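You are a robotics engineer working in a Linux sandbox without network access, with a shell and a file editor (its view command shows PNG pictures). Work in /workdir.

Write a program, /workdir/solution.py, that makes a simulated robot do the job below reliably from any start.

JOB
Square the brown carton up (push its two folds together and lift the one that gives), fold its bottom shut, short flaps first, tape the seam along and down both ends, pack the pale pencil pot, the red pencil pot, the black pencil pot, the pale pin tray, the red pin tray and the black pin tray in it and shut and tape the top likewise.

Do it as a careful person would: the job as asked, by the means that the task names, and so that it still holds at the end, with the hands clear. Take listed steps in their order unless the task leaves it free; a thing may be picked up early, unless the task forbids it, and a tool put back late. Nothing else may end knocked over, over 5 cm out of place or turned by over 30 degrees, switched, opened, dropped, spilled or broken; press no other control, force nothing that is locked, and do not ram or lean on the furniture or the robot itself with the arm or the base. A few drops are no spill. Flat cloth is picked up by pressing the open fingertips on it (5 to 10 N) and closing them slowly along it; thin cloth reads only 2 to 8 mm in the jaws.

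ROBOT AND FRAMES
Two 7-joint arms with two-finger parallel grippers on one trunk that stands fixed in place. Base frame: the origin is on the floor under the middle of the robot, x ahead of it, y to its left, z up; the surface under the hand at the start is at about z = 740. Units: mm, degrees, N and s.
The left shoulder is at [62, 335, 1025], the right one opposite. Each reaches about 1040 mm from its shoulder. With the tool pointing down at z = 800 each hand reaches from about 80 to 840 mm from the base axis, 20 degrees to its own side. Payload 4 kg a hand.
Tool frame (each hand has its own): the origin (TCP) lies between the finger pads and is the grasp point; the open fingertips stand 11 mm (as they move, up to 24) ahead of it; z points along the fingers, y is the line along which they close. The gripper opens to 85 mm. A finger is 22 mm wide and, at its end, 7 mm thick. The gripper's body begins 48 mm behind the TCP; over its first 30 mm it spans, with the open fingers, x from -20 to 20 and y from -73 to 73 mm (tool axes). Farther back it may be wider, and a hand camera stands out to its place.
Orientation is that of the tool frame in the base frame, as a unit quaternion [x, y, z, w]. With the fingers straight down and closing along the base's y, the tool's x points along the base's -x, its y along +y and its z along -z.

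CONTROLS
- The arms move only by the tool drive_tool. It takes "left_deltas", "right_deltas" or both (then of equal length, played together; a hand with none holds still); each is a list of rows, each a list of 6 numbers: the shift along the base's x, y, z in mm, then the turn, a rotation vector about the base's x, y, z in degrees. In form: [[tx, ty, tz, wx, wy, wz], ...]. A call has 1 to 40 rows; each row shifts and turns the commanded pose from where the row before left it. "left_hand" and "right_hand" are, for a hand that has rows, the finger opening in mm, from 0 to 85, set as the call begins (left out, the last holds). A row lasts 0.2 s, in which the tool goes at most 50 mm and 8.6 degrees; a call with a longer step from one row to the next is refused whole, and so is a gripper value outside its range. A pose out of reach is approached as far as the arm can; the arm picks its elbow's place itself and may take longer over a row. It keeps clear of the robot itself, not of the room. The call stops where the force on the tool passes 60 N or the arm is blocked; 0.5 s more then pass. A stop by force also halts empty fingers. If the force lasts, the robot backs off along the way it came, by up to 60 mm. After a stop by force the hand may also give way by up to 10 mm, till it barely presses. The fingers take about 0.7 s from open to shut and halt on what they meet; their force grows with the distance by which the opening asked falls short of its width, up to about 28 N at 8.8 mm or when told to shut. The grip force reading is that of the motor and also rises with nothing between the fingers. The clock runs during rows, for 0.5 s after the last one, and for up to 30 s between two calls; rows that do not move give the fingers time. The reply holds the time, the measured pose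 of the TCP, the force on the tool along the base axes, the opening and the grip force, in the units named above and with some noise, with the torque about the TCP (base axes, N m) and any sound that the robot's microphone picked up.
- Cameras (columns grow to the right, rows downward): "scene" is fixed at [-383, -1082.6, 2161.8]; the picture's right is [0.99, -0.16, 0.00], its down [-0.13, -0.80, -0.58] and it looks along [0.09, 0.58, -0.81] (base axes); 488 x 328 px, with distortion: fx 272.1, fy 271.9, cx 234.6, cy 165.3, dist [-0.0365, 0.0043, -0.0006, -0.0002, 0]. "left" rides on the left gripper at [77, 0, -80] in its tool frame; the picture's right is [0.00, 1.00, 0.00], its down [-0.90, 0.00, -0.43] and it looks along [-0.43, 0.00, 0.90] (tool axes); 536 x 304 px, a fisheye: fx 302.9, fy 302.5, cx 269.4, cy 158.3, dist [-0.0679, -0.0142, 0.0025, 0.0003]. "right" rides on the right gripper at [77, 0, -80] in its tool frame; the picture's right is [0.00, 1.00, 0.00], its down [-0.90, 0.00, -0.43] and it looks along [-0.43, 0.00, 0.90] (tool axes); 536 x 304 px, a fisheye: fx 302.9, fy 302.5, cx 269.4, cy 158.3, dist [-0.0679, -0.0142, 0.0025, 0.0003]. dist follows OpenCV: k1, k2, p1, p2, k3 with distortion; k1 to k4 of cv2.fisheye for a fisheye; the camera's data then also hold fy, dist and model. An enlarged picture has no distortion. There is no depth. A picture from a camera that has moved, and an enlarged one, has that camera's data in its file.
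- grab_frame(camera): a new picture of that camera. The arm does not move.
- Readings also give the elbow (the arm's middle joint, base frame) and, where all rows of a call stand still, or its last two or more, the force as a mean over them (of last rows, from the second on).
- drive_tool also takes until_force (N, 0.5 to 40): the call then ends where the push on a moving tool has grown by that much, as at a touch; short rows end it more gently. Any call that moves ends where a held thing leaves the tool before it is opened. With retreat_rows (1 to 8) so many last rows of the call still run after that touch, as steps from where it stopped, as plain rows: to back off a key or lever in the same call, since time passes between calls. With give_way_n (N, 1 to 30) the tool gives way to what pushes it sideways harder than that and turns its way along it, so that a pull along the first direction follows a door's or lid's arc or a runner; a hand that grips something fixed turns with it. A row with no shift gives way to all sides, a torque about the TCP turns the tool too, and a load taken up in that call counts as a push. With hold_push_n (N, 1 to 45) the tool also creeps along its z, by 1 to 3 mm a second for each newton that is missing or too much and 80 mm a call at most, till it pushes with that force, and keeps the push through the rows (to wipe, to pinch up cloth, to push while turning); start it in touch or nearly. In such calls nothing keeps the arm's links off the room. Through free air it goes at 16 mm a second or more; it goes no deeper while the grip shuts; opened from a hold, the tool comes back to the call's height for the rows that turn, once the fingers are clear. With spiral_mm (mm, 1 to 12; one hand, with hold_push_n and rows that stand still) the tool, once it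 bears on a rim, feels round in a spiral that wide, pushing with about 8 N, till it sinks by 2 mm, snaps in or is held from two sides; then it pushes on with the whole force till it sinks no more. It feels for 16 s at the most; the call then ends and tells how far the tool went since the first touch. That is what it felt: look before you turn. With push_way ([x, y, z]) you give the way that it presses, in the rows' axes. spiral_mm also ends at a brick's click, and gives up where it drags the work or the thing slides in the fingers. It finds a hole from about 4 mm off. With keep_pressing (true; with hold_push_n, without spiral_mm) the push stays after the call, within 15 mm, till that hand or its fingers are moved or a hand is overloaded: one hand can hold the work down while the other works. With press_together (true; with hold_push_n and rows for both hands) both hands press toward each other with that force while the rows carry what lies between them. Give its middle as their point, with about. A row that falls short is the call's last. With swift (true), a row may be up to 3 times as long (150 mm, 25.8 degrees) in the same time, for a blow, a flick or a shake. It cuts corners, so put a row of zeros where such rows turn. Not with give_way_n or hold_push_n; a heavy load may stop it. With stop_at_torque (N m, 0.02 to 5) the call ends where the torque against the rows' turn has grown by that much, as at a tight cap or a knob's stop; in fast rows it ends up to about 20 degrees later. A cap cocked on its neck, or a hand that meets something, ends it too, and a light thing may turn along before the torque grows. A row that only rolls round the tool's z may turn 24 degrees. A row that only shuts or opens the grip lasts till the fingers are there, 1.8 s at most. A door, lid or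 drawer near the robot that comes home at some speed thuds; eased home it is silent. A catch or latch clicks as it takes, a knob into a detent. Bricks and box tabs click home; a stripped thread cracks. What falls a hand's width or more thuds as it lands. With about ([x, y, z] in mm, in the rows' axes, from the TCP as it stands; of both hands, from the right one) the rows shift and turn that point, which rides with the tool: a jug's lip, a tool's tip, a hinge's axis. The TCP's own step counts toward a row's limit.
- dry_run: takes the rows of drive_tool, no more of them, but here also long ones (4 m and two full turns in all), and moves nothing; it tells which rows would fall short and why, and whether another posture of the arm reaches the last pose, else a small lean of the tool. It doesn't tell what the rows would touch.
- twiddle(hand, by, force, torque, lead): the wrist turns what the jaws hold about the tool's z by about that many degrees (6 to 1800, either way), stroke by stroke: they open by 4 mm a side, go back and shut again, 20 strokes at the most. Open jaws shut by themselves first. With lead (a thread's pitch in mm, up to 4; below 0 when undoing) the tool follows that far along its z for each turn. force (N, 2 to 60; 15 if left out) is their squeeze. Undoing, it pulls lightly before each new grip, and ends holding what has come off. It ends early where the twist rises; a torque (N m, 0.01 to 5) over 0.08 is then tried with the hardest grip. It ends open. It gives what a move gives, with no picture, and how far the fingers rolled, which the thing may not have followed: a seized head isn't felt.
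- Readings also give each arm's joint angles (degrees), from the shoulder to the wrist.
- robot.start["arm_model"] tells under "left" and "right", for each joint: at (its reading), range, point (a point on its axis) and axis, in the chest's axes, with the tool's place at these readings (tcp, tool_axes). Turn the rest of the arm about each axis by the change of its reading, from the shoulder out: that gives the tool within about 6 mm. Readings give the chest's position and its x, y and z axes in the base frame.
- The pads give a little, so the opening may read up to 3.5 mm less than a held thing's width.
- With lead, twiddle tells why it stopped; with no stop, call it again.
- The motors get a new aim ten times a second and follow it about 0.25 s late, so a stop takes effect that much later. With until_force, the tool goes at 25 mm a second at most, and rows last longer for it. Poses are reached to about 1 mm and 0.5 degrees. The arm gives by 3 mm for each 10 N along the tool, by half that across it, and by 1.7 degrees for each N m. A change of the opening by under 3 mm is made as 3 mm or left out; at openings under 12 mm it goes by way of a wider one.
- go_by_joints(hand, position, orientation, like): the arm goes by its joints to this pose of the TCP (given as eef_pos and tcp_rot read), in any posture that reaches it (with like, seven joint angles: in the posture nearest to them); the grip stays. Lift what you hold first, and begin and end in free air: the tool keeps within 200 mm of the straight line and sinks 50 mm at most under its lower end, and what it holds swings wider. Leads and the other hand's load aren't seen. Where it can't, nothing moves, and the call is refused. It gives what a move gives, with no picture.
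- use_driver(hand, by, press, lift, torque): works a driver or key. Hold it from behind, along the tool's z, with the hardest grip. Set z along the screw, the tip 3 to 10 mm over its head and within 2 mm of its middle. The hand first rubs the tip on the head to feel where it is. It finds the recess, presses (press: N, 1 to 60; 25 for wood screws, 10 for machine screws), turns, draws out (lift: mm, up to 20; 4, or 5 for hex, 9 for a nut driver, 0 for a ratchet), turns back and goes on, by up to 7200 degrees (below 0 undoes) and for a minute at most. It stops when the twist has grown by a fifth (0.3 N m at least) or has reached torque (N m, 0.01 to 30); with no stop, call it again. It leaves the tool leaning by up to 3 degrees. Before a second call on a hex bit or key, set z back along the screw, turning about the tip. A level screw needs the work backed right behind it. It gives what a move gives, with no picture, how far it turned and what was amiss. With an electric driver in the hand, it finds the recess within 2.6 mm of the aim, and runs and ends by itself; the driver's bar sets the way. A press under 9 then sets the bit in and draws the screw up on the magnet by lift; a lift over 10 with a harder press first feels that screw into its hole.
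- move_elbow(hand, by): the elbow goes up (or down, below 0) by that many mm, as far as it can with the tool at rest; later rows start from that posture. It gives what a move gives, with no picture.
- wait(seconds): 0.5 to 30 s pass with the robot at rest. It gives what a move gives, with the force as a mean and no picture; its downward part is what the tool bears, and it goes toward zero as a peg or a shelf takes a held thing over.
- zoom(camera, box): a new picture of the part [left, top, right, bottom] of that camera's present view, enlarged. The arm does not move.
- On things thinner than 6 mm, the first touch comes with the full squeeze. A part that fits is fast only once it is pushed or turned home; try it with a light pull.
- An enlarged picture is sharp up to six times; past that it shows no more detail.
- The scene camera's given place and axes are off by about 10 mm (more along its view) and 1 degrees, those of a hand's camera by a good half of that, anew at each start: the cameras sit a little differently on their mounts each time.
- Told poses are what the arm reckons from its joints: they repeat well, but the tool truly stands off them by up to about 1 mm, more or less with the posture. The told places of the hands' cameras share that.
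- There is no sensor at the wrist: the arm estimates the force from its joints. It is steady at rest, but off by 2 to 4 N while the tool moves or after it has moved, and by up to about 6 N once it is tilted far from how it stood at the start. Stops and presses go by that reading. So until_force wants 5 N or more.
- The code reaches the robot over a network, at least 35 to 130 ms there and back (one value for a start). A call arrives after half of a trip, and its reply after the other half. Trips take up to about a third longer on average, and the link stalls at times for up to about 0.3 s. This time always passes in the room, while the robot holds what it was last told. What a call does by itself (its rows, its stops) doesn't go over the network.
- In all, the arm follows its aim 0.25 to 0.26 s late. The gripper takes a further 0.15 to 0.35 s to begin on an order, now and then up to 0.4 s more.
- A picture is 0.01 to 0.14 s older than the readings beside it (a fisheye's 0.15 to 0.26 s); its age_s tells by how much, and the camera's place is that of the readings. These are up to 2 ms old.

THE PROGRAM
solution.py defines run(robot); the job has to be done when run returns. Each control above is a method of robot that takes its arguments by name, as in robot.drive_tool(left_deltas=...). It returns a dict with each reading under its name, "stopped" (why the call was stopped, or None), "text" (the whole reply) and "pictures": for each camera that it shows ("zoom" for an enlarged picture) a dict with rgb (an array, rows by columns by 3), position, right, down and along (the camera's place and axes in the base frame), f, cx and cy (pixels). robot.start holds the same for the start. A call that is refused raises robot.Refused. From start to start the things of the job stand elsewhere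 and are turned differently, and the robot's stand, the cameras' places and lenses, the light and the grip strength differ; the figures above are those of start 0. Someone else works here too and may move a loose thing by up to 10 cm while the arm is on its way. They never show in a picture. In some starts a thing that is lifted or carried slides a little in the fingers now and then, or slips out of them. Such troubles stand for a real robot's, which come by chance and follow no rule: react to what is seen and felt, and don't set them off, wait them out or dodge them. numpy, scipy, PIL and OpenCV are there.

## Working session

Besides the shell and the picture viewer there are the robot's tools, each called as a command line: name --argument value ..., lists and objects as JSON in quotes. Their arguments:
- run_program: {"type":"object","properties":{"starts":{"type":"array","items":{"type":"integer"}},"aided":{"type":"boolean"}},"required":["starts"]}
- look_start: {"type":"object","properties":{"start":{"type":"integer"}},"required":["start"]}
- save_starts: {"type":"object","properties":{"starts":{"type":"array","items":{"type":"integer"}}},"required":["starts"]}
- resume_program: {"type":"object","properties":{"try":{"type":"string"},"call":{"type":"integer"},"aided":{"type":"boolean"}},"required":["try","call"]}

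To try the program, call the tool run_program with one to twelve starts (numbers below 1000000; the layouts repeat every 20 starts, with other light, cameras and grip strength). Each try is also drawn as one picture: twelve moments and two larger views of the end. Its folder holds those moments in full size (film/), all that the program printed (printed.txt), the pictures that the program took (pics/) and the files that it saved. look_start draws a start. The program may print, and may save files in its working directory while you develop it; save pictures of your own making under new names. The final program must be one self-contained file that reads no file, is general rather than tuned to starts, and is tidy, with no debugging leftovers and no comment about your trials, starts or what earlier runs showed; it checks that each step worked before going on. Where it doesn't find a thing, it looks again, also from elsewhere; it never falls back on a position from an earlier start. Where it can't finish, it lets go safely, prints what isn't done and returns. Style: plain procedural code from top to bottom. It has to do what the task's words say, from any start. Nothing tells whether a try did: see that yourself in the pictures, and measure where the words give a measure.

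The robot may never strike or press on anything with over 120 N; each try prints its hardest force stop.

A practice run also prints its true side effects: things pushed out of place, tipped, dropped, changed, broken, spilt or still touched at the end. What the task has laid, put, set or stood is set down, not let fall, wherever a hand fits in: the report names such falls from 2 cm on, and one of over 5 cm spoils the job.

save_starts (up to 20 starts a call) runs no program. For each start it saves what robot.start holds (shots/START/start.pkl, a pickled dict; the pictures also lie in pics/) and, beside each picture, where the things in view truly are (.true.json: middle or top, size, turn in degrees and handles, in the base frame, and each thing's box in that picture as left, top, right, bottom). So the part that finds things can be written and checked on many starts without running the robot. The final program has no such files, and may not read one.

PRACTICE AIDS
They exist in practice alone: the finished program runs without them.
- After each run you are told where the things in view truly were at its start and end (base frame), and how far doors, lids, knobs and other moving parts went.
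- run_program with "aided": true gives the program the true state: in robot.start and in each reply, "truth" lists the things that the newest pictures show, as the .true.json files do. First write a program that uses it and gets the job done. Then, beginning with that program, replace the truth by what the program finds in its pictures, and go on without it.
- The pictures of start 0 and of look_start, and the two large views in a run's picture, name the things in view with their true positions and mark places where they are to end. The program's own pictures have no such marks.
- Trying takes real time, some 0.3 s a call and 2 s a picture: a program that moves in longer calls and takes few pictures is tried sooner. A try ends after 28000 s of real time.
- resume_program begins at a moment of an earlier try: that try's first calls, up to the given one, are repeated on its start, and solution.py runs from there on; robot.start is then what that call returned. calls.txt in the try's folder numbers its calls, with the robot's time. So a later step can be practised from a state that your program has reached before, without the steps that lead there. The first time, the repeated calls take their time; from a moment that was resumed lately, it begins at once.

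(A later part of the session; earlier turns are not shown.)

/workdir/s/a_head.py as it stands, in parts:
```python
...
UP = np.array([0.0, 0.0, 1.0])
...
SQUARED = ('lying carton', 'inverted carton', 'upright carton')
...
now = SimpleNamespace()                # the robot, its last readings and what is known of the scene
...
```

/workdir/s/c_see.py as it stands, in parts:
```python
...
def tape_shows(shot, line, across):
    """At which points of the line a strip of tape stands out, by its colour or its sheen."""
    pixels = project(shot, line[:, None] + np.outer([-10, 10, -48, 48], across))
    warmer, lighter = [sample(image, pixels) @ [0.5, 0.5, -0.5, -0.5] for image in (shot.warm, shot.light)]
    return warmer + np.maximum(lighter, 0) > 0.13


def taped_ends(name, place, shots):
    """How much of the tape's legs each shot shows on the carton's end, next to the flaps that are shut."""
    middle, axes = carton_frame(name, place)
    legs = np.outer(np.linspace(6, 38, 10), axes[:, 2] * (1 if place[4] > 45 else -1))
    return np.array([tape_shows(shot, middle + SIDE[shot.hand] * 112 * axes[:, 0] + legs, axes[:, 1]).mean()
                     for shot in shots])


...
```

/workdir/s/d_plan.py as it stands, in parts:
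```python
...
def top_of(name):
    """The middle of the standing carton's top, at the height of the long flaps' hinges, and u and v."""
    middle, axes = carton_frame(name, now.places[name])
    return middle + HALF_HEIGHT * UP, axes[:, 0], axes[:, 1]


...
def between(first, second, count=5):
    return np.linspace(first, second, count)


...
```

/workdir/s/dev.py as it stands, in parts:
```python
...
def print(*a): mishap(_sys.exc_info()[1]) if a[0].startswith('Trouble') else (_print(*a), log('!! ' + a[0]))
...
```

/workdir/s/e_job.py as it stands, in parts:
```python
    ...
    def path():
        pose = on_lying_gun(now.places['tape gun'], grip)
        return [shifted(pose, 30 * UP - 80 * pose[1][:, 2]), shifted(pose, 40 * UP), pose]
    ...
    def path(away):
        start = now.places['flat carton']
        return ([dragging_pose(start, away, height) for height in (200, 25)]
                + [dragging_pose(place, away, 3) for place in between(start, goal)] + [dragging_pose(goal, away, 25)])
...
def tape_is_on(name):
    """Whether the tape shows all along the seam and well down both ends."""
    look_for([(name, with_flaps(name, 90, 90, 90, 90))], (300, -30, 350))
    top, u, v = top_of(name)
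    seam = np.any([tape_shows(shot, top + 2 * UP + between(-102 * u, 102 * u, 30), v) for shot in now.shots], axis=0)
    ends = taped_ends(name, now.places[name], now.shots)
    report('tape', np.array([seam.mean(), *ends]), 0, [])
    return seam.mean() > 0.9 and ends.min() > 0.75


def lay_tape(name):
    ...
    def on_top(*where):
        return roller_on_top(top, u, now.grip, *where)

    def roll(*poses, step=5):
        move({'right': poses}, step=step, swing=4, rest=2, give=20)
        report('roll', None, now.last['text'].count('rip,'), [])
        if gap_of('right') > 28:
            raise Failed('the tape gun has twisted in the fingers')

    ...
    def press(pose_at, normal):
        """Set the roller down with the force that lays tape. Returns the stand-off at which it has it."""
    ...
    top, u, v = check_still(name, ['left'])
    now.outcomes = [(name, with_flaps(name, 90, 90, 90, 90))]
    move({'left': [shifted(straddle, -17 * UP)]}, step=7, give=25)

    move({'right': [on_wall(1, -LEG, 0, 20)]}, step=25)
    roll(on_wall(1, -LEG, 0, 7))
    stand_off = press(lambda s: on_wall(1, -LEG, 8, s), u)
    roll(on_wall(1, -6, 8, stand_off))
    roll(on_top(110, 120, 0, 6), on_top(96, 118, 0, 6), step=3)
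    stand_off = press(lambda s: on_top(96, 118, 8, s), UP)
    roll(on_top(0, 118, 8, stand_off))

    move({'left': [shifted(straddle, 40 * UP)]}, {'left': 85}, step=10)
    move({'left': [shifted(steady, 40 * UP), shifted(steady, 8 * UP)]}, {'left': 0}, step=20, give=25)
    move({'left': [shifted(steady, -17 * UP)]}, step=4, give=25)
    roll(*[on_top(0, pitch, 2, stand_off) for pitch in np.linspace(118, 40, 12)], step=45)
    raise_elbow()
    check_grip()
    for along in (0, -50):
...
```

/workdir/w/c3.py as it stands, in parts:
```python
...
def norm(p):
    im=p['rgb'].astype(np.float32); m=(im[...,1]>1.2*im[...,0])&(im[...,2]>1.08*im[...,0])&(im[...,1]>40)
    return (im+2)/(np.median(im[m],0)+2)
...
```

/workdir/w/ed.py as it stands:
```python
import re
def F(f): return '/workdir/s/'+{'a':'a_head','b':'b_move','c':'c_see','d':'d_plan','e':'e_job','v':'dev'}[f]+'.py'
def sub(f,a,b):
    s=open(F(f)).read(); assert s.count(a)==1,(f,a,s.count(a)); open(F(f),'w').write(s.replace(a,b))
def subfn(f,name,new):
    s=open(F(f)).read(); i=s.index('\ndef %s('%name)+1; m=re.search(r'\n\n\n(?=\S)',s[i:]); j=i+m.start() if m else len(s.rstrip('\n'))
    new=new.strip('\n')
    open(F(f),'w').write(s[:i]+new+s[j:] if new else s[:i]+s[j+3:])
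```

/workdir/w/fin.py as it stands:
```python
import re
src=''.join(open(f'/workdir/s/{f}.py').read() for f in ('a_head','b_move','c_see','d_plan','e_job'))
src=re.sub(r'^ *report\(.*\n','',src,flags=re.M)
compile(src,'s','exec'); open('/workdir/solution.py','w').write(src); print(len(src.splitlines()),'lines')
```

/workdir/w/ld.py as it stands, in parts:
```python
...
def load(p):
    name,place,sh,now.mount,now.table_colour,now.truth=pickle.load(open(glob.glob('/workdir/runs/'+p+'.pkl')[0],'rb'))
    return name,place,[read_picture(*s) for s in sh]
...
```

```bash
cd /workdir; python3 w/fin.py; grep -A22 DISPLACE runs/091_start3/log.txt | cut -c1-150 | sed -n 24,80p; for r in runs/091*; do grep "roller" $r/log.txt | sed 's/.*roller//' | awk '$2>85 && $2<120 && $4<17 {printf "%s/%s ",$2,$4}'; echo; done; python3 - <<'E'
import glob,json,cv2,numpy as np
rows=[]
for run in sorted(glob.glob('/workdir/runs/091*'))+['/workdir/runs/088_start104']:
    fs=[f for f in sorted(glob.glob(f'{run}/pics/*.png'),key=lambda f:int(f.split('/')[-1].split('_')[0])) if 'scene' not in f]
    P=[np.array(json.load(open(f[:-4]+'.json'))['position']) for f in fs]; N=[int(f.split('/')[-1].split('_')[0]) for f in fs]
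    t=[i for i in range(len(fs)-1) if N[i+1]-N[i]==1 and abs(np.linalg.norm(P[i]-P[i+1])-600)<6 and abs(P[i][2]-1150)<6]
    rows.append(np.hstack([cv2.resize(cv2.imread(fs[j])[95:185,200:340],None,fx=2.8,fy=2.8,interpolation=cv2.INTER_CUBIC) for i in (t[0],t[-1]) for j in (i,i+1)]))
cv2.imwrite('/workdir/w/o.png',np.vstack(rows))
E
```

```text
2029 lines
--
DISPLACE
  1074 upright carton [ 441 -297  -70    0   -4    0  -15  -17   90   90   90   90] 0.99 err [1.2 1.5 0. ] lb=90 rb=90 lt=-0 rt=0 bt=-16 ft=-17 lw=90
  1084 carry  11.92 F [-6.5 10.6  1.3] [  3.9 -12.1  -4.4]
  1085 carry  9.78 F [-4.6  6.8 -3. ] [  4.1 -11.9  -5.2]
  1086 carry  10.08 F [-6.   8.3 -4. ] [  2.1 -11.3  -4. ]
  1086 carry  10.59 F [-5.9  8.7 -3.4] [  0.9 -12.4  -4.3]
  1087 carry  10.80 F [-5.7  8.6 -3.2] [  2.5 -12.7  -3.6]
  1088 carry  9.68 F [-5.2  7.7 -3.7] [  2.6 -11.6  -5.3]
  1089 carry  10.08 F [-4.3  8.6 -2.7] [  1.9 -11.9  -2.9]
  1090 carry  10.75 F [-3.3  9.1 -1.7] [  1.8 -13.   -2.2]
  1090 carry  10.60 F [-3.3  8.6 -2.8] [  1.9 -13.2  -3.3]
  1109 upright carton [ 425 -223  -85    0    1    1  -15  -16   90   90   90   90] 0.96 err [1.  0.9 0. ] lb=90 lt=-0 rt=0 bt=-16 ft=-17 lw=90
  1109 upright carton [ 426 -223  -85    0    1    1  -15    9   90   90   90   90] 0.88 err [1.  0.9 0. ] lb=90 lt=-0 rt=0 bt=-16 ft=-17 lw=90
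  1109 upright carton [ 425 -223  -85    0    1    1  -15  -16   90   90   90   90] 0.96 err [1.  0.9 0. ] lb=90 lt=-0 rt=0 bt=-16 ft=-17 lw=90
BACK
  1125 upright carton [ 426 -222  -85    0   -1    0  -15  -18   90   90   90   90] 1.00 err [1.1 1.3 0. ] lb=90 rb=90 lt=-0 rt=0 bt=-16 ft=-17 lw=90
  1135 carry  11.20 F [-4.7 10.6 -0.2] [  2.3 -12.3  -2.6]
  1137 carry  10.08 F [-4.   8.6 -4.5] [  0.6 -12.2  -4.8]
  1138 carry  10.77 F [-5.2  9.6 -2.7] [  0.3 -12.4  -5.4]
  1139 carry  10.32 F [-4.8  8.6 -3.2] [  3.5 -11.9  -4. ]
  1140 carry  10.24 F [-4.   8.  -3.2] [  2.2 -12.6  -5.4]
  1141 carry  10.72 F [-4.8  8.8 -1.9] [  3.5 -12.2  -5.7]
  1141 carry  10.18 F [-4.7  7.4 -3.8] [  3.7 -12.3  -4. ]
--
DISPLACE
  1239 upright carton [ 440 -300  -71    0   88   88   48   46   90   90   91   90] 1.00 err [0.2 1.5 0. ] lb=90 rt=87 lt=87 bt=50 ft=47 lw=90
  1249 carry  10.53 F [-7.2  7.5 -0.6] [  5.4 -10.6  -3.7]
  1250 carry  11.24 F [-4.8  7.8 -2.2] [  5.1 -12.7  -4.3]
  1250 carry  10.91 F [-6.6  7.5 -4. ] [  3.4 -12.4  -3.5]
  1251 carry  9.49 F [-4.3  7.6 -2.5] [  3.2 -10.2  -3.2]
  1252 carry  10.96 F [-6.3  8.7 -3.4] [  3.5 -11.8  -4.1]
  1253 carry  9.50 F [-5.2  7.  -3.7] [  1.4 -11.3  -3.6]
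  1254 carry  10.05 F [-4.5  8.1 -3.3] [  3.1 -11.4  -5.2]
  1255 carry  10.13 F [-4.1  7.9 -4.4] [  1.4 -12.1  -2.7]
  1256 carry  10.73 F [-3.6  9.4 -4.1] [  0.9 -11.9  -4.7]
  1273 upright carton [ 427 -224  -86    0   88   88   47   46   90   90   90   90] 0.99 err [1.  1.1 0. ] rb=90 lb=90 bt=49 rt=87 lt=87 ft=47 lw=90
  1273 upright carton [ 427 -224  -86    0   88   88   47   46   90   90   91   90] 0.99 err [1.  1.1 0. ] rb=90 lb=90 bt=49 rt=87 lt=87 ft=47 lw=90
  1273 upright carton [ 427 -224  -86    0   88   88   47   46   90   90   90   90] 0.99 err [1.  1.1 0. ] rb=90 lb=90 bt=49 rt=87 lt=87 ft=47 lw=90
BACK
  1290 upright carton [ 427 -224  -86    0   88   88   47   46   90   90   91   90] 0.99 err [1. 2. 0.] lb=90 lt=87 rt=87 bt=49 ft=47 lw=90
  1299 carry  12.19 F [-3.7 10.   0.1] [  1.1 -12.6  -1.6]
  1300 carry  11.27 F [-4.   8.2 -2. ] [  0.4 -12.6  -4.7]
  1301 carry  10.37 F [-3.4  7.8 -2.6] [ -0.4 -11.2  -4.4]
  1302 carry  10.69 F [-4.1  7.5 -3.3] [  0.9 -11.8  -4.3]
  1303 carry  10.59 F [-4.4  7.7 -3.6] [  2.6 -10.9  -3.2]
  1303 carry  11.55 F [-4.4  8.3 -2.6] [  1.8 -12.4  -5.7]
  1304 carry  10.11 F [-4.6  7.1 -3.1] [  2.7 -10.2  -3.9]
102.9/13.2 117.8/7.3 103.7/12.4 100.9/14.2 
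97.0/13.6 97.3/13.2 98.1/13.3 
98.0/12.6 98.1/12.4 96.4/14.0 97.4/13.9 
95.0/13.3 96.6/13.5 96.6/12.5 
```

View /workdir/w/o.png

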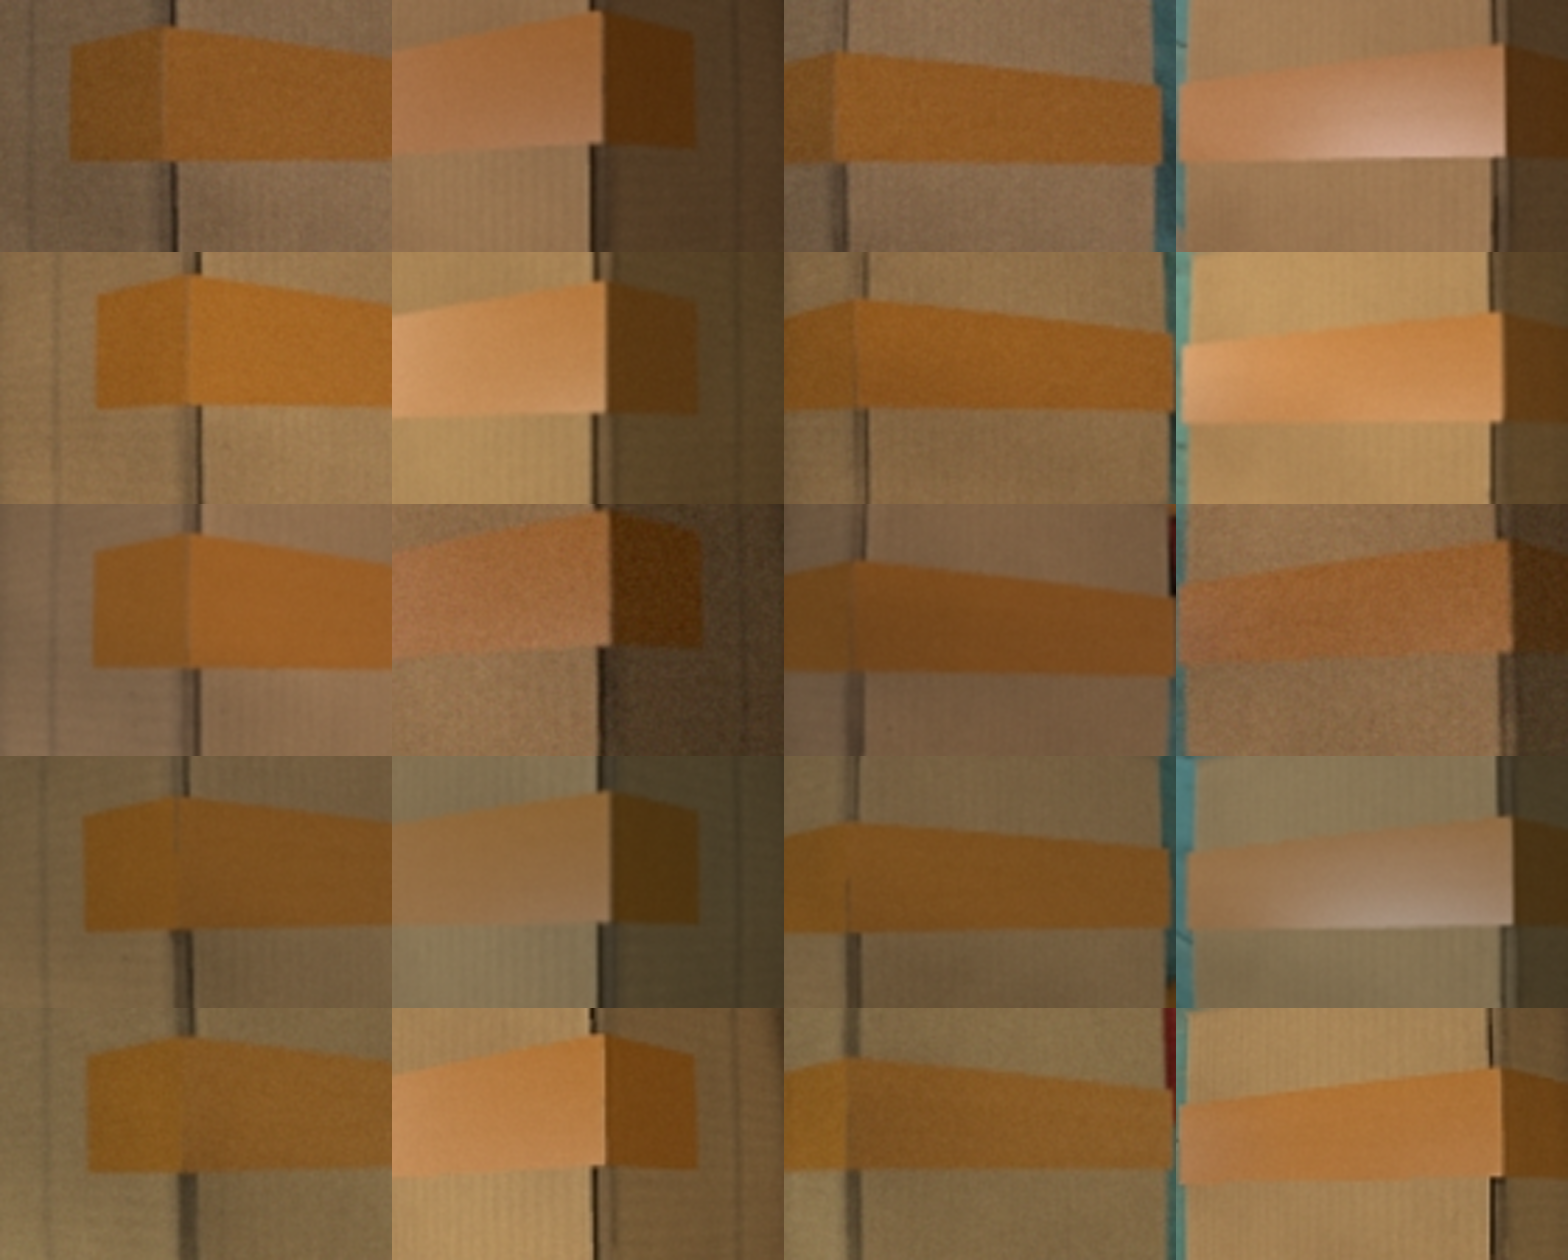

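```bash
cd /workdir/w; grep -n "def tape_shows" -A32 ../s/c_see.py; cat > t31.py <<'E'
from ld import *
import collections
R=[]
for f in sorted(glob.glob('/workdir/runs/0[89]*/v*.pkl')):
    if os.path.getsize(f)<800000: continue
    d=pickle.load(open(f,'rb'))
    if d[0] not in SQUARED[1:] or len(d[2])!=2: continue
    a,b=[np.array(s[1]['position']) for s in d[2]]
    if abs(np.linalg.norm(a-b)-600)>6 or abs(a[2]-1150)>6: continue
    name,place,shots=load(f[len('/workdir/runs/'):-4]); now.places={name:place}
    top,u,v=top_of(name)
    seam=np.any([tape_shows(shot, top + 2 * UP + between(-105 * u, 105 * u, 36), v) for shot in shots], axis=0)
    R.append((seam.sum(),f[14:],''.join('#' if s else '.' for s in seam),taped_ends(name,place,shots)))
print(collections.Counter(r[0] for r in R))
for r in sorted(R,key=lambda r:r[0])[:14]: print(*r)
E
OMP_NUM_THREADS=1 timeout 550 python3 t31.py
```

```text
323:def tape_shows(shot, line, across):
324-    """At which points of the line a strip of tape stands out, by its colour or its sheen."""
325-    pixels = project(shot, line[:, None] + np.outer([-10, 10, -48, 48], across))
326-    warmer, lighter = [sample(image, pixels) @ [0.5, 0.5, -0.5, -0.5] for image in (shot.warm, shot.light)]
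327-    return warmer + np.maximum(lighter, 0) > 0.13
328-
329-
330-def taped_ends(name, place, shots):
331-    """How much of the tape's legs each shot shows on the carton's end, next to the flaps that are shut."""
332-    middle, axes = carton_frame(name, place)
333-    legs = np.outer(np.linspace(6, 38, 10), axes[:, 2] * (1 if place[4] > 45 else -1))
334-    return np.array([tape_shows(shot, middle + SIDE[shot.hand] * 112 * axes[:, 0] + legs, axes[:, 1]).mean()
335-                     for shot in shots])
336-
337-
338-def of_fingertips(shot):
339-    """The shot as one of the hand's own fingertips, whose place is known."""
340-    (position, rotation), gap = shot.hands[shot.hand]
341-    tips = [block((-11, 11), (s * gap / 2, s * (gap / 2 + 7)), tip_reach(gap) - np.array([14, 0])) for s in (-1, 1)]
342-    return SimpleNamespace(**vars(shot) | {'clear': np.ones_like(shot.clear),
343-                                           'solids': [tip @ rotation.T + position for tip in tips]})
344-
345-
346-def calibrate(shots):
347-    """Fit the things and both cameras' mounts together, so that all the shots agree."""
348-    shots = shots + [of_fingertips(shot) for shot in shots]
349-    names = [name for name in now.places if name != 'leaflet']
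350-    mounts = {hand: 3 * len(names) + 6 * i + np.arange(6) for i, hand in enumerate(HANDS)}
351-
352-    def scene(values):
353-        return [solid for i, name in enumerate(names) for solid in shape(name, values[3 * i:3 * i + 3])]
354-    guess = np.r_[np.concatenate([now.places[name] for name in names]), now.mount['left'], now.mount['right']]
355-    spread = np.r_[np.tile([20, 20, 15], len(names)), np.tile([6, 6, 12, 1, 1, 1], 2)]
Counter({np.int64(36): 70, np.int64(3): 1})
3 089_start109/v024.pkl .................................### [0. 1.]
36 081_start40/v021.pkl #################################### [1. 1.]
36 081_start40/v062.pkl #################################### [1. 1.]
36 081_start41/v021.pkl #################################### [1. 1.]
36 081_start41/v064.pkl #################################### [1. 1.]
36 081_start42/v021.pkl #################################### [1. 1.]
36 081_start42/v073.pkl #################################### [1. 1.]
36 081_start44/v023.pkl #################################### [1. 1.]
36 081_start44/v068.pkl #################################### [1. 1.]
36 081_start45/v023.pkl #################################### [1. 1.]
36 081_start45/v068.pkl #################################### [1. 1.]
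36 081_start49/v023.pkl #################################### [1. 1.]
36 081_start49/v073.pkl #################################### [1. 1.]
36 081_start50/v023.pkl #################################### [1. 1.]
```

```bash
cd /workdir/w; cat > e3.py <<'E'
from ed import *
sub('e', """    roll(on_top(110, 120, 0, 6), on_top(96, 118, 0, 6), step=3)
    stand_off = press(lambda s: on_top(96, 118, 8, s), UP)
""", """    roll(on_top(110, 120, 0, 6), on_top(98, 118, 0, 6), step=3)
    stand_off = press(lambda s: on_top(98, 118, 8, s), UP)
""")
sub('e', "between(-102 * u, 102 * u, 30)", "between(-105 * u, 105 * u, 36)")
sub('e', "seam.mean() > 0.9 and", "seam.mean() > 0.95 and")
E
python3 e3.py; cd ..; python3 w/lint.py; sed -n 32,322p s/c_see.py; sed -n 355,367p s/c_see.py
```

```text
undefined set()
unused ['run'] []
long [(236, 126), (1101, 126), (1323, 126), (1799, 126)] 2040
def shape(name, place):
    if name in ITEMS:
        length, width, height = ITEMS[name]
        solids = [block((-length / 2, length / 2), (-width / 2, width / 2), (0, height))]
    elif name == 'flat carton':
        solids = [block((-190, 190), (-46, 46), (0, 9)), block((-187, 187), (-129, 129), (0, 9))]
    elif name == 'tape gun':
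        solids = [drum(*HUB[:2], 54, (5, 53)), block((-153, -23), (-28, -6), (15, 43)),
                  drum(*ROLLER[:2], 12, (4, 54))]
    elif name == 'leaflet':
        solids = [np.vstack([block((-210, 210), (-97, 97), (0,)), block((-210, 210), (48,), (265,))])]
    else:
        return carton_shape(name, place)
    if len(place) > 3:
        solids = [(solid - np.vstack(solids)[:, 2].mean() * UP) @ spin(place[3:]).T for solid in solids]
        solids = [solid - np.vstack(solids)[:, 2].min() * UP for solid in solids]
    return [solid @ turn(UP, place[2]).T + [*place[:2], TABLE] for solid in solids]


def solids_of(places):
    return [solid for thing in places.items() for solid in shape(*thing)]


def others(*names):
    return {name: place for name, place in now.places.items() if name not in names}


def carton():
    """The name that the carton goes by, as it now lies or stands."""
    return next(name for name in now.places if 'carton' in name)


# ---------------------------------------------------------------- pictures

def ramp(value, low, high):
    return np.clip((value - low) / (high - low), 0, 1)


def read_picture(hand, picture, hands):
    """A picture with its colours taken relative to the table's, and the hands masked out."""
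    rgb = picture['rgb'].astype(np.float32) + 2
    red, green, blue = rgb.transpose(2, 0, 1)
    table = (green > 1.2 * red) & (blue > 1.08 * red) & (green > 40)
    if table.mean() > 0.1 or hand not in now.table_colour:
        now.table_colour[hand] = np.median(rgb[table], axis=0)
    rgb /= now.table_colour[hand]
    red, green, blue = cv2.GaussianBlur(rgb, (0, 0), 0.6).transpose(2, 0, 1)
    shot = SimpleNamespace(hand=hand, hands=hands, picture=picture, rgb=rgb, warm=np.log(2 * red / (green + blue)),
                           yellow=np.log(green / blue), light=np.log((red + green + blue) / 3), solids=None)
    hidden = np.zeros(rgb.shape[:2], np.uint8)
    eye, axes = camera(shot)
    for name, ((position, rotation), gap) in hands.items():
        for solid in hand_blocks(gap) + (now.load if now.held and name == now.holder else []):
            corners = solid @ rotation.T + position
            ahead = (corners - eye) @ axes[:, 2] > 15
            if ahead.sum() >= 4:
                cv2.fillConvexPoly(hidden, cv2.convexHull(project(shot, corners[ahead]).astype(np.int32)), 1)
    shot.clear = 1 - cv2.dilate(hidden, np.ones((15, 15))).astype(np.float32)
    return shot


def camera(shot, mount=None):
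    """The camera's place and axes, put right by the error of its mount."""
    mount = now.mount[shot.hand] if mount is None else mount
    axes = np.column_stack([shot.picture[k] for k in ('right', 'down', 'along')])
    return shot.picture['position'] + axes @ mount[:3], axes @ spin(mount[3:])


def project(shot, points, mount=None):
    eye, axes = camera(shot, mount)
    lens, local = shot.picture, (points - eye) @ axes
    radius = np.hypot(local[..., 0], local[..., 1]) + 1e-9
    angle = np.minimum(np.arctan2(radius, local[..., 2]), 1.4)
    bent = angle * np.polyval([*lens['dist'][::-1], 1], angle ** 2)
    return local[..., :2] * (bent / radius)[..., None] * [lens['f'], lens['fy']] + [lens['cx'], lens['cy']]


def sample(image, pixels):
    return cv2.remap(np.asarray(image, np.float32), pixels.astype(np.float32), None, cv2.INTER_LINEAR)


def colour_of(name, shot):
    """How much each pixel looks like the thing, from 0 to 1."""
    warm, light = shot.warm, shot.light
    if name == 'table':
        return ramp(warm, 0.32, 0.2) * ramp(shot.yellow, -0.2, -0.12)
    if name == 'leaflet':
        return ramp(warm, 0.22, 0.3) * ramp(warm, 0.55, 0.45) * ramp(light, 0.1, 0.35)
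    if name == 'tape gun':
        return ramp(warm, 0.85, 1.0)
    if 'carton' in name:
        return ramp(warm, 0.5, 0.62) * ramp(warm, 1.15, 0.95)
    if 'red' in name:
        return ramp(warm, 0.85, 1.1) * ramp(shot.yellow, 0.65, 0.5)
    if 'pale' in name:
        return ramp(warm, 0.35, 0.48) * ramp(warm, 0.8, 0.68) * ramp(light, 0.05, 0.4)
    return ramp(warm, 0.28, 0.42) * ramp(warm, 1.0, 0.8) * ramp(light, -0.1, -0.4)


# ---------------------------------------------------------------- finding things

def level_map(shots, name, height, middle, span, cell):
    """A level cut through the scene: the colour's mean and its greatest value over the shots."""
    steps = np.arange(-span, span + cell / 2, cell)
    grid = np.stack(np.broadcast_arrays(middle[0] + steps[None], middle[1] + steps[:, None], height), -1)
    pixels = [project(shot, grid) for shot in shots]
    seen = np.array([sample(shot.clear, p) for shot, p in zip(shots, pixels)])
    values = seen * [sample(colour_of(name, shot), p) for shot, p in zip(shots, pixels)]
    return values.sum(0) / np.maximum(seen.sum(0), 1), values.max(0), grid


def search(name, shots, guess, span, swing):
    """Rough places of a thing, best first: its colour along its rim, with the table round it."""
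    cell, rim = (2.5, 3) if name in ITEMS else (4, 3)
    solids = shape(name, np.r_[0, 0, 0, guess[3:]])
    body = solids[:1] if name in SQUARED else solids
    height = TABLE if name == 'leaflet' else np.mean([solid[:, 2].max() for solid in body])
    solids = solids if name == 'lying carton' else body
    radius = int(np.linalg.norm(np.vstack(solids)[:, :2], axis=1).max() / cell) + 7
    colour, _, grid = level_map(shots, name, height, guess, span + radius * cell, cell)
    _, table, _ = level_map(shots, 'table', height, guess, span + radius * cell, cell)
    colour *= overhang(grid, -1) < (15 if name in ITEMS else np.inf)
    if name in ITEMS or name == now.lost:
        for solid in solids_of(others(name)):
            cv2.fillConvexPoly(colour, cv2.convexHull(((solid - grid[0, 0])[:, :2] / cell).astype(np.int32)), 0)
    found = []
    for yaw in guess[2] + np.arange(-swing, swing + 1, 10 if name in ITEMS else 3):
        mask = np.zeros((2 * radius + 1,) * 2, np.uint8)
        for solid in solids:
            corners = (solid @ turn(UP, yaw).T)[:, :2] / cell + radius
            cv2.fillConvexPoly(mask, cv2.convexHull(np.round(corners * 16).astype(np.int32)), 1, shift=4)
        inner = mask - cv2.erode(mask, None, iterations=rim)
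        outer = cv2.dilate(mask, None, iterations=4) - cv2.dilate(mask, None, iterations=1)
        inside, outside = [cv2.matchTemplate(image.astype(np.float32), (band / band.sum()).astype(np.float32),
                                             cv2.TM_CCORR) for image, band in ((colour, inner), (table, outer))]
        score = inside * (0.2 + outside)
        for _ in range(2 if name in ITEMS else 1):
            _, peak, _, (column, row) = cv2.minMaxLoc(score)
            found.append((peak, np.r_[grid[row + radius, column + radius, :2], yaw, guess[3:]]))
            cv2.circle(score, (column, row), int(60 / cell), 0, -1)
    found.sort(key=lambda entry: -entry[0])
    places = []
    for score, place in found:
        if score >= 0.5 * found[0][0] and all(np.abs(place - other).max() > 20 for other in places):
            places.append(place)
    return places[:3] + [place for place in places[3:] if np.linalg.norm((place - places[0])[:2]) > 50][:1]


def outline(solids, shot):
    """Points on the silhouette, as weights of the solids' corners, and its outward normals."""
    corners = np.vstack(solids)
    eye, axes = camera(shot)
    ahead = unit(corners.mean(0) - eye)
    local = (corners - eye) @ tool_axes(ahead, axes[:, 0])
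    flat = local[:, :2] / np.maximum(local[:, 2:], 20) * shot.picture['f']
    starts = np.cumsum([0] + [len(solid) for solid in solids])
    rings = [a + cv2.convexHull(flat[a:b].astype(np.float32), returnPoints=False)[:, 0]
             for a, b in zip(starts, starts[1:])]
    first, second = np.concatenate(rings), np.concatenate([np.roll(ring, -1) for ring in rings])
    counts = np.maximum(1, np.linalg.norm(flat[second] - flat[first], axis=1) / 5).astype(int)
    share = np.concatenate([(np.arange(n) + 0.5) / n for n in counts])[:, None]
    first, second = np.repeat(first, counts), np.repeat(second, counts)
    weights = np.eye(len(corners))[first] * (1 - share) + np.eye(len(corners))[second] * share
    along = flat[second] - flat[first]
    beyond = weights @ flat + 2 * along[:, ::-1] * [1, -1] / (np.linalg.norm(along, axis=1)[:, None] + 1e-9)
    free = np.ones(len(weights), bool)
    for ring in rings:
        edges, offsets = flat[np.roll(ring, -1)] - flat[ring], beyond[:, None] - flat[ring]
        free &= (edges[:, 0] * offsets[..., 1] - edges[:, 1] * offsets[..., 0] < 0).any(1)
    points = weights[free] @ corners
    along = project(shot, points + 0.01 * (corners[second] - corners[first])[free]) - project(shot, points)
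    return weights[free], along[:, ::-1] * [1, -1] / (np.linalg.norm(along, axis=1)[:, None] + 1e-9)


def find_edges(shot, inside, pixels, normals, reach):
    """Where, along each normal, the thing gives way to its background (nan: nowhere near)."""
    steps = np.arange(-reach - 3, reach + 3.1, 0.5)
    lines = pixels[:, None] + steps[:, None] * normals[:, None]
    thing, clear = sample(inside, lines) > 0, sample(shot.clear, lines) > 0.99
    crossing = thing[:, 2:-7] & thing[:, 4:-5] & ~thing[:, 5:-4] & ~thing[:, 9:] & clear[:, :-9] & clear[:, 9:]
    rough = steps[4:-5][np.where(crossing, np.abs(steps[4:-5]), np.inf).argmin(1)] + 0.25
    rgb = sample(shot.rgb, lines)
    change = np.gradient(rgb.mean(2), axis=1) ** 2 + 4 * np.gradient(rgb[..., 0] - rgb[..., 1:].mean(2), axis=1) ** 2
    weight = change ** 1.5 * (np.abs(steps - rough[:, None]) < 2.6) + 1e-12
    middle = len(steps) // 2
    telling = clear[:, middle] & (crossing.any(1) | ~thing[:, middle - 5])
    return np.where(crossing.any(1), weight @ steps / weight.sum(1), np.nan), telling


def fit(model, guess, spread, shots, reaches=(10, 6, 3), inside=lambda shot: shot.warm - 0.28, mounts=None):
    """Fit a model's silhouette to the shots. Returns its values and how well the shots bear it out."""
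    values = np.array(guess, float)
    for reach in reaches:
        matches, near, told, drawn = [], 0, 0, 0
        for shot in shots:
            solids = shot.solids or model(values)
            weights, normals = outline(solids, shot)
            pixels = project(shot, weights @ np.vstack(solids))
            closeness = max(1, 500 / np.linalg.norm(np.vstack(solids).mean(0) - camera(shot)[0]))
            offsets, telling = find_edges(shot, inside(shot), pixels, normals, round(reach * closeness))
            good = np.isfinite(offsets)
            matches.append((shot, weights[good], normals[good], (pixels + offsets[:, None] * normals)[good]))
            near += (np.abs(offsets[good]) < 1.5 * closeness).sum()
            told += telling.sum()
            drawn += (sample(shot.clear, pixels[None]) > 0.99).sum()

        def misses(trial):
            corners = np.vstack(model(trial))
            errors = np.concatenate([((project(shot, w @ (np.vstack(shot.solids) if shot.solids else corners),
                                               mounts and trial[mounts[shot.hand]]) - edge) * n).sum(1)
                                     for shot, w, n, edge in matches])
            soft = reach / 4
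            return np.r_[np.sign(errors) * soft * np.sqrt(np.log1p((errors / soft) ** 2)) / 2, (trial - guess) / spread]

        values = least_squares(misses, values, x_scale=spread, diff_step=None, max_nfev=8).x
        for hand, columns in (mounts or {}).items():
            now.mount[hand] = values[columns]
    return values, near / max(told, 0.3 * drawn, 27)


def spread_of(name, place):
    """How far a thing's place may be from where it is expected."""
    if name in SQUARED:
        return np.array([20, 20, 15, 0.5 if name == 'upright carton' else 8] + [15] * 4 + [3] * 4)
    return np.array([20, 20, 15, 0.3, 0.3, 0.3])[:len(place)]


def locate(name, shots, guess, span=130, swing=45, trusted=True):
    """A thing's place from the shots, and how sure that is: first where it was, then round about."""
    def refine(place):
        place, sure = fit(lambda p: shape(name, p), place, spread_of(name, place), shots, (12, 8, 4, 3))
        place[2] = (place[2] + 180) % 360 - 180
        if name in ITEMS:
            sure -= off_colour(name, place, shots)
        return place, sure * (overhang(place) < -5)
    results = [refine(guess)] if trusted else []
    if not results or results[0][1] < 0.75:
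        results += [refine(place) for place in search(name, shots, np.array(guess, float), span, swing)]
    best, sure = max(results, key=lambda result: result[1])
    if name == 'tape gun' and len(guess) > 3 and 0.3 < sure < 0.72:     # on its edge, the search mistakes its two ends
        results += [refine(np.r_[best[:2] + length * heading(best[2])[0][:2], best[2] + half_turn, best[3:]])
                    for length in (-40, 0, 40) for half_turn in (0, 180)]
    return max(results, key=lambda result: result[1])


def off_colour(name, place, shots):
    """How ill a pot's or tray's colour fits its outline: it goes on beyond it where nothing else stands, or another
    colour runs along it. The latter is no fault in a thing that has fallen, which may show its bare bottom."""
    solids, beyond, along = shape(name, place), [], dict.fromkeys(('pale', 'red', 'black'), 0)
    for shot in shots:
        weights, normals = outline(solids, shot)
        pixels, free = project(shot, weights @ np.vstack(solids))[None], shot.clear.copy()
        for solid in solids_of(others(name)):
            cv2.fillConvexPoly(free, cv2.convexHull(project(shot, solid).astype(np.int32)), 0)
        beyond += list(sample(colour_of(name, shot) * free, pixels + 4 * normals)[0])
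        for colour in along:
            along[colour] += sample(colour_of(colour, shot) * shot.clear, pixels - 2 * normals).sum()
    return 2 * np.mean(beyond) + (name not in now.fallen and along[name.split()[0]] < 0.6 * max(along.values()))


def in_room_of(thing, name, place):
    """The place, shifted and turned so that its shape takes up the same room as the thing."""
    def middle(name, place):
        corners = np.vstack(shape(name, np.r_[0, 0, 0, place[3:]]))
        return turn(UP, thing[1][2]) @ (corners.min(0) + corners.max(0)) / 2
    return np.r_[thing[1][:2] + (middle(*thing) - middle(name, place))[:2], thing[1][2], place[3:]]


def flap_angles(name, shots):
    """The upper flaps' angles: those at which their free edges stand out best. Edges in line with the hinge
    count for less, and a short flap that does not stand out is taken to be folded in."""
    top, u, v = top_of(name)
    angles, rim = np.arange(-36, 67), np.array([(-1, 25), (-1, FLAP), (0, FLAP), (1, FLAP), (1, 25)])
    edges, found = between(rim[:-1], rim[1:], 16), []
    for out, hinge, half, least in [(-u, -111 * u - 4 * UP, 77 * v, 0.72), (u, 111 * u - 4 * UP, 77 * v, 0.72),
                                    (-v, -81 * v, 108 * u, 0), (v, 81 * v, 108 * u, 0)]:
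        ways, contrasts = np.outer(cos(angles), UP) - np.outer(sin(angles), out), []
        for shot in shots:
            pixels = project(shot, top + hinge + edges[..., :1] * half + edges[..., 1:] * ways[:, None, None])
            along = pixels[:, -1:] - pixels[:, :1]
            across = along[..., ::-1] * [1, -1] / np.linalg.norm(along, axis=-1, keepdims=True)
            first, second = [sample(np.dstack([5 * shot.light, 10 * shot.warm]), side.reshape(len(angles), -1, 2))
                             for side in (pixels - across, pixels + across)]
            change = np.clip(second - first, -1, 1).reshape(pixels.shape).mean(1)
            facing = np.abs(np.cross(ways, unit(half)) @ unit(camera(shot)[0] - top - hinge))
            contrasts.append(np.minimum(np.linalg.norm(change, axis=-1), 1).mean(1) * np.clip(12 * facing, 0.65, 1))
        contrast = np.convolve(np.mean(contrasts, axis=0), [0.25, 0.5, 0.25], 'same')
        found.append(angles[contrast.argmax()] if contrast.max() > least else 88)
    return np.array(found)


    spread = np.r_[np.tile([20, 20, 15], len(names)), np.tile([6, 6, 12, 1, 1, 1], 2)]
    values, agreement = fit(scene, guess, spread, shots, (12, 8, 5, 3), mounts=mounts)
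    now.places.update({name: values[3 * i:3 * i + 3] for i, name in enumerate(names)})
    return agreement


def table_edges(shots):
    """The lines that bound the table's top."""
    _, seen, grid = level_map(shots, 'table', TABLE, (550, -200), 800, 8)
    _, patches, sizes, _ = cv2.connectedComponentsWithStats(
        cv2.morphologyEx((seen > 0.7).astype(np.uint8), cv2.MORPH_OPEN, np.ones((3, 3))))
    areas = sizes[1:, cv2.CC_STAT_AREA]
    return ConvexHull(grid[np.isin(patches, 1 + np.flatnonzero(areas > 0.15 * areas.max()))][:, :2]).equations
```

```bash
cd /workdir; python3 w/fin.py; cp -r s s_bak14; grep -c "report\|truth\|open(" solution.py
```

```text
2029 lines
0
```

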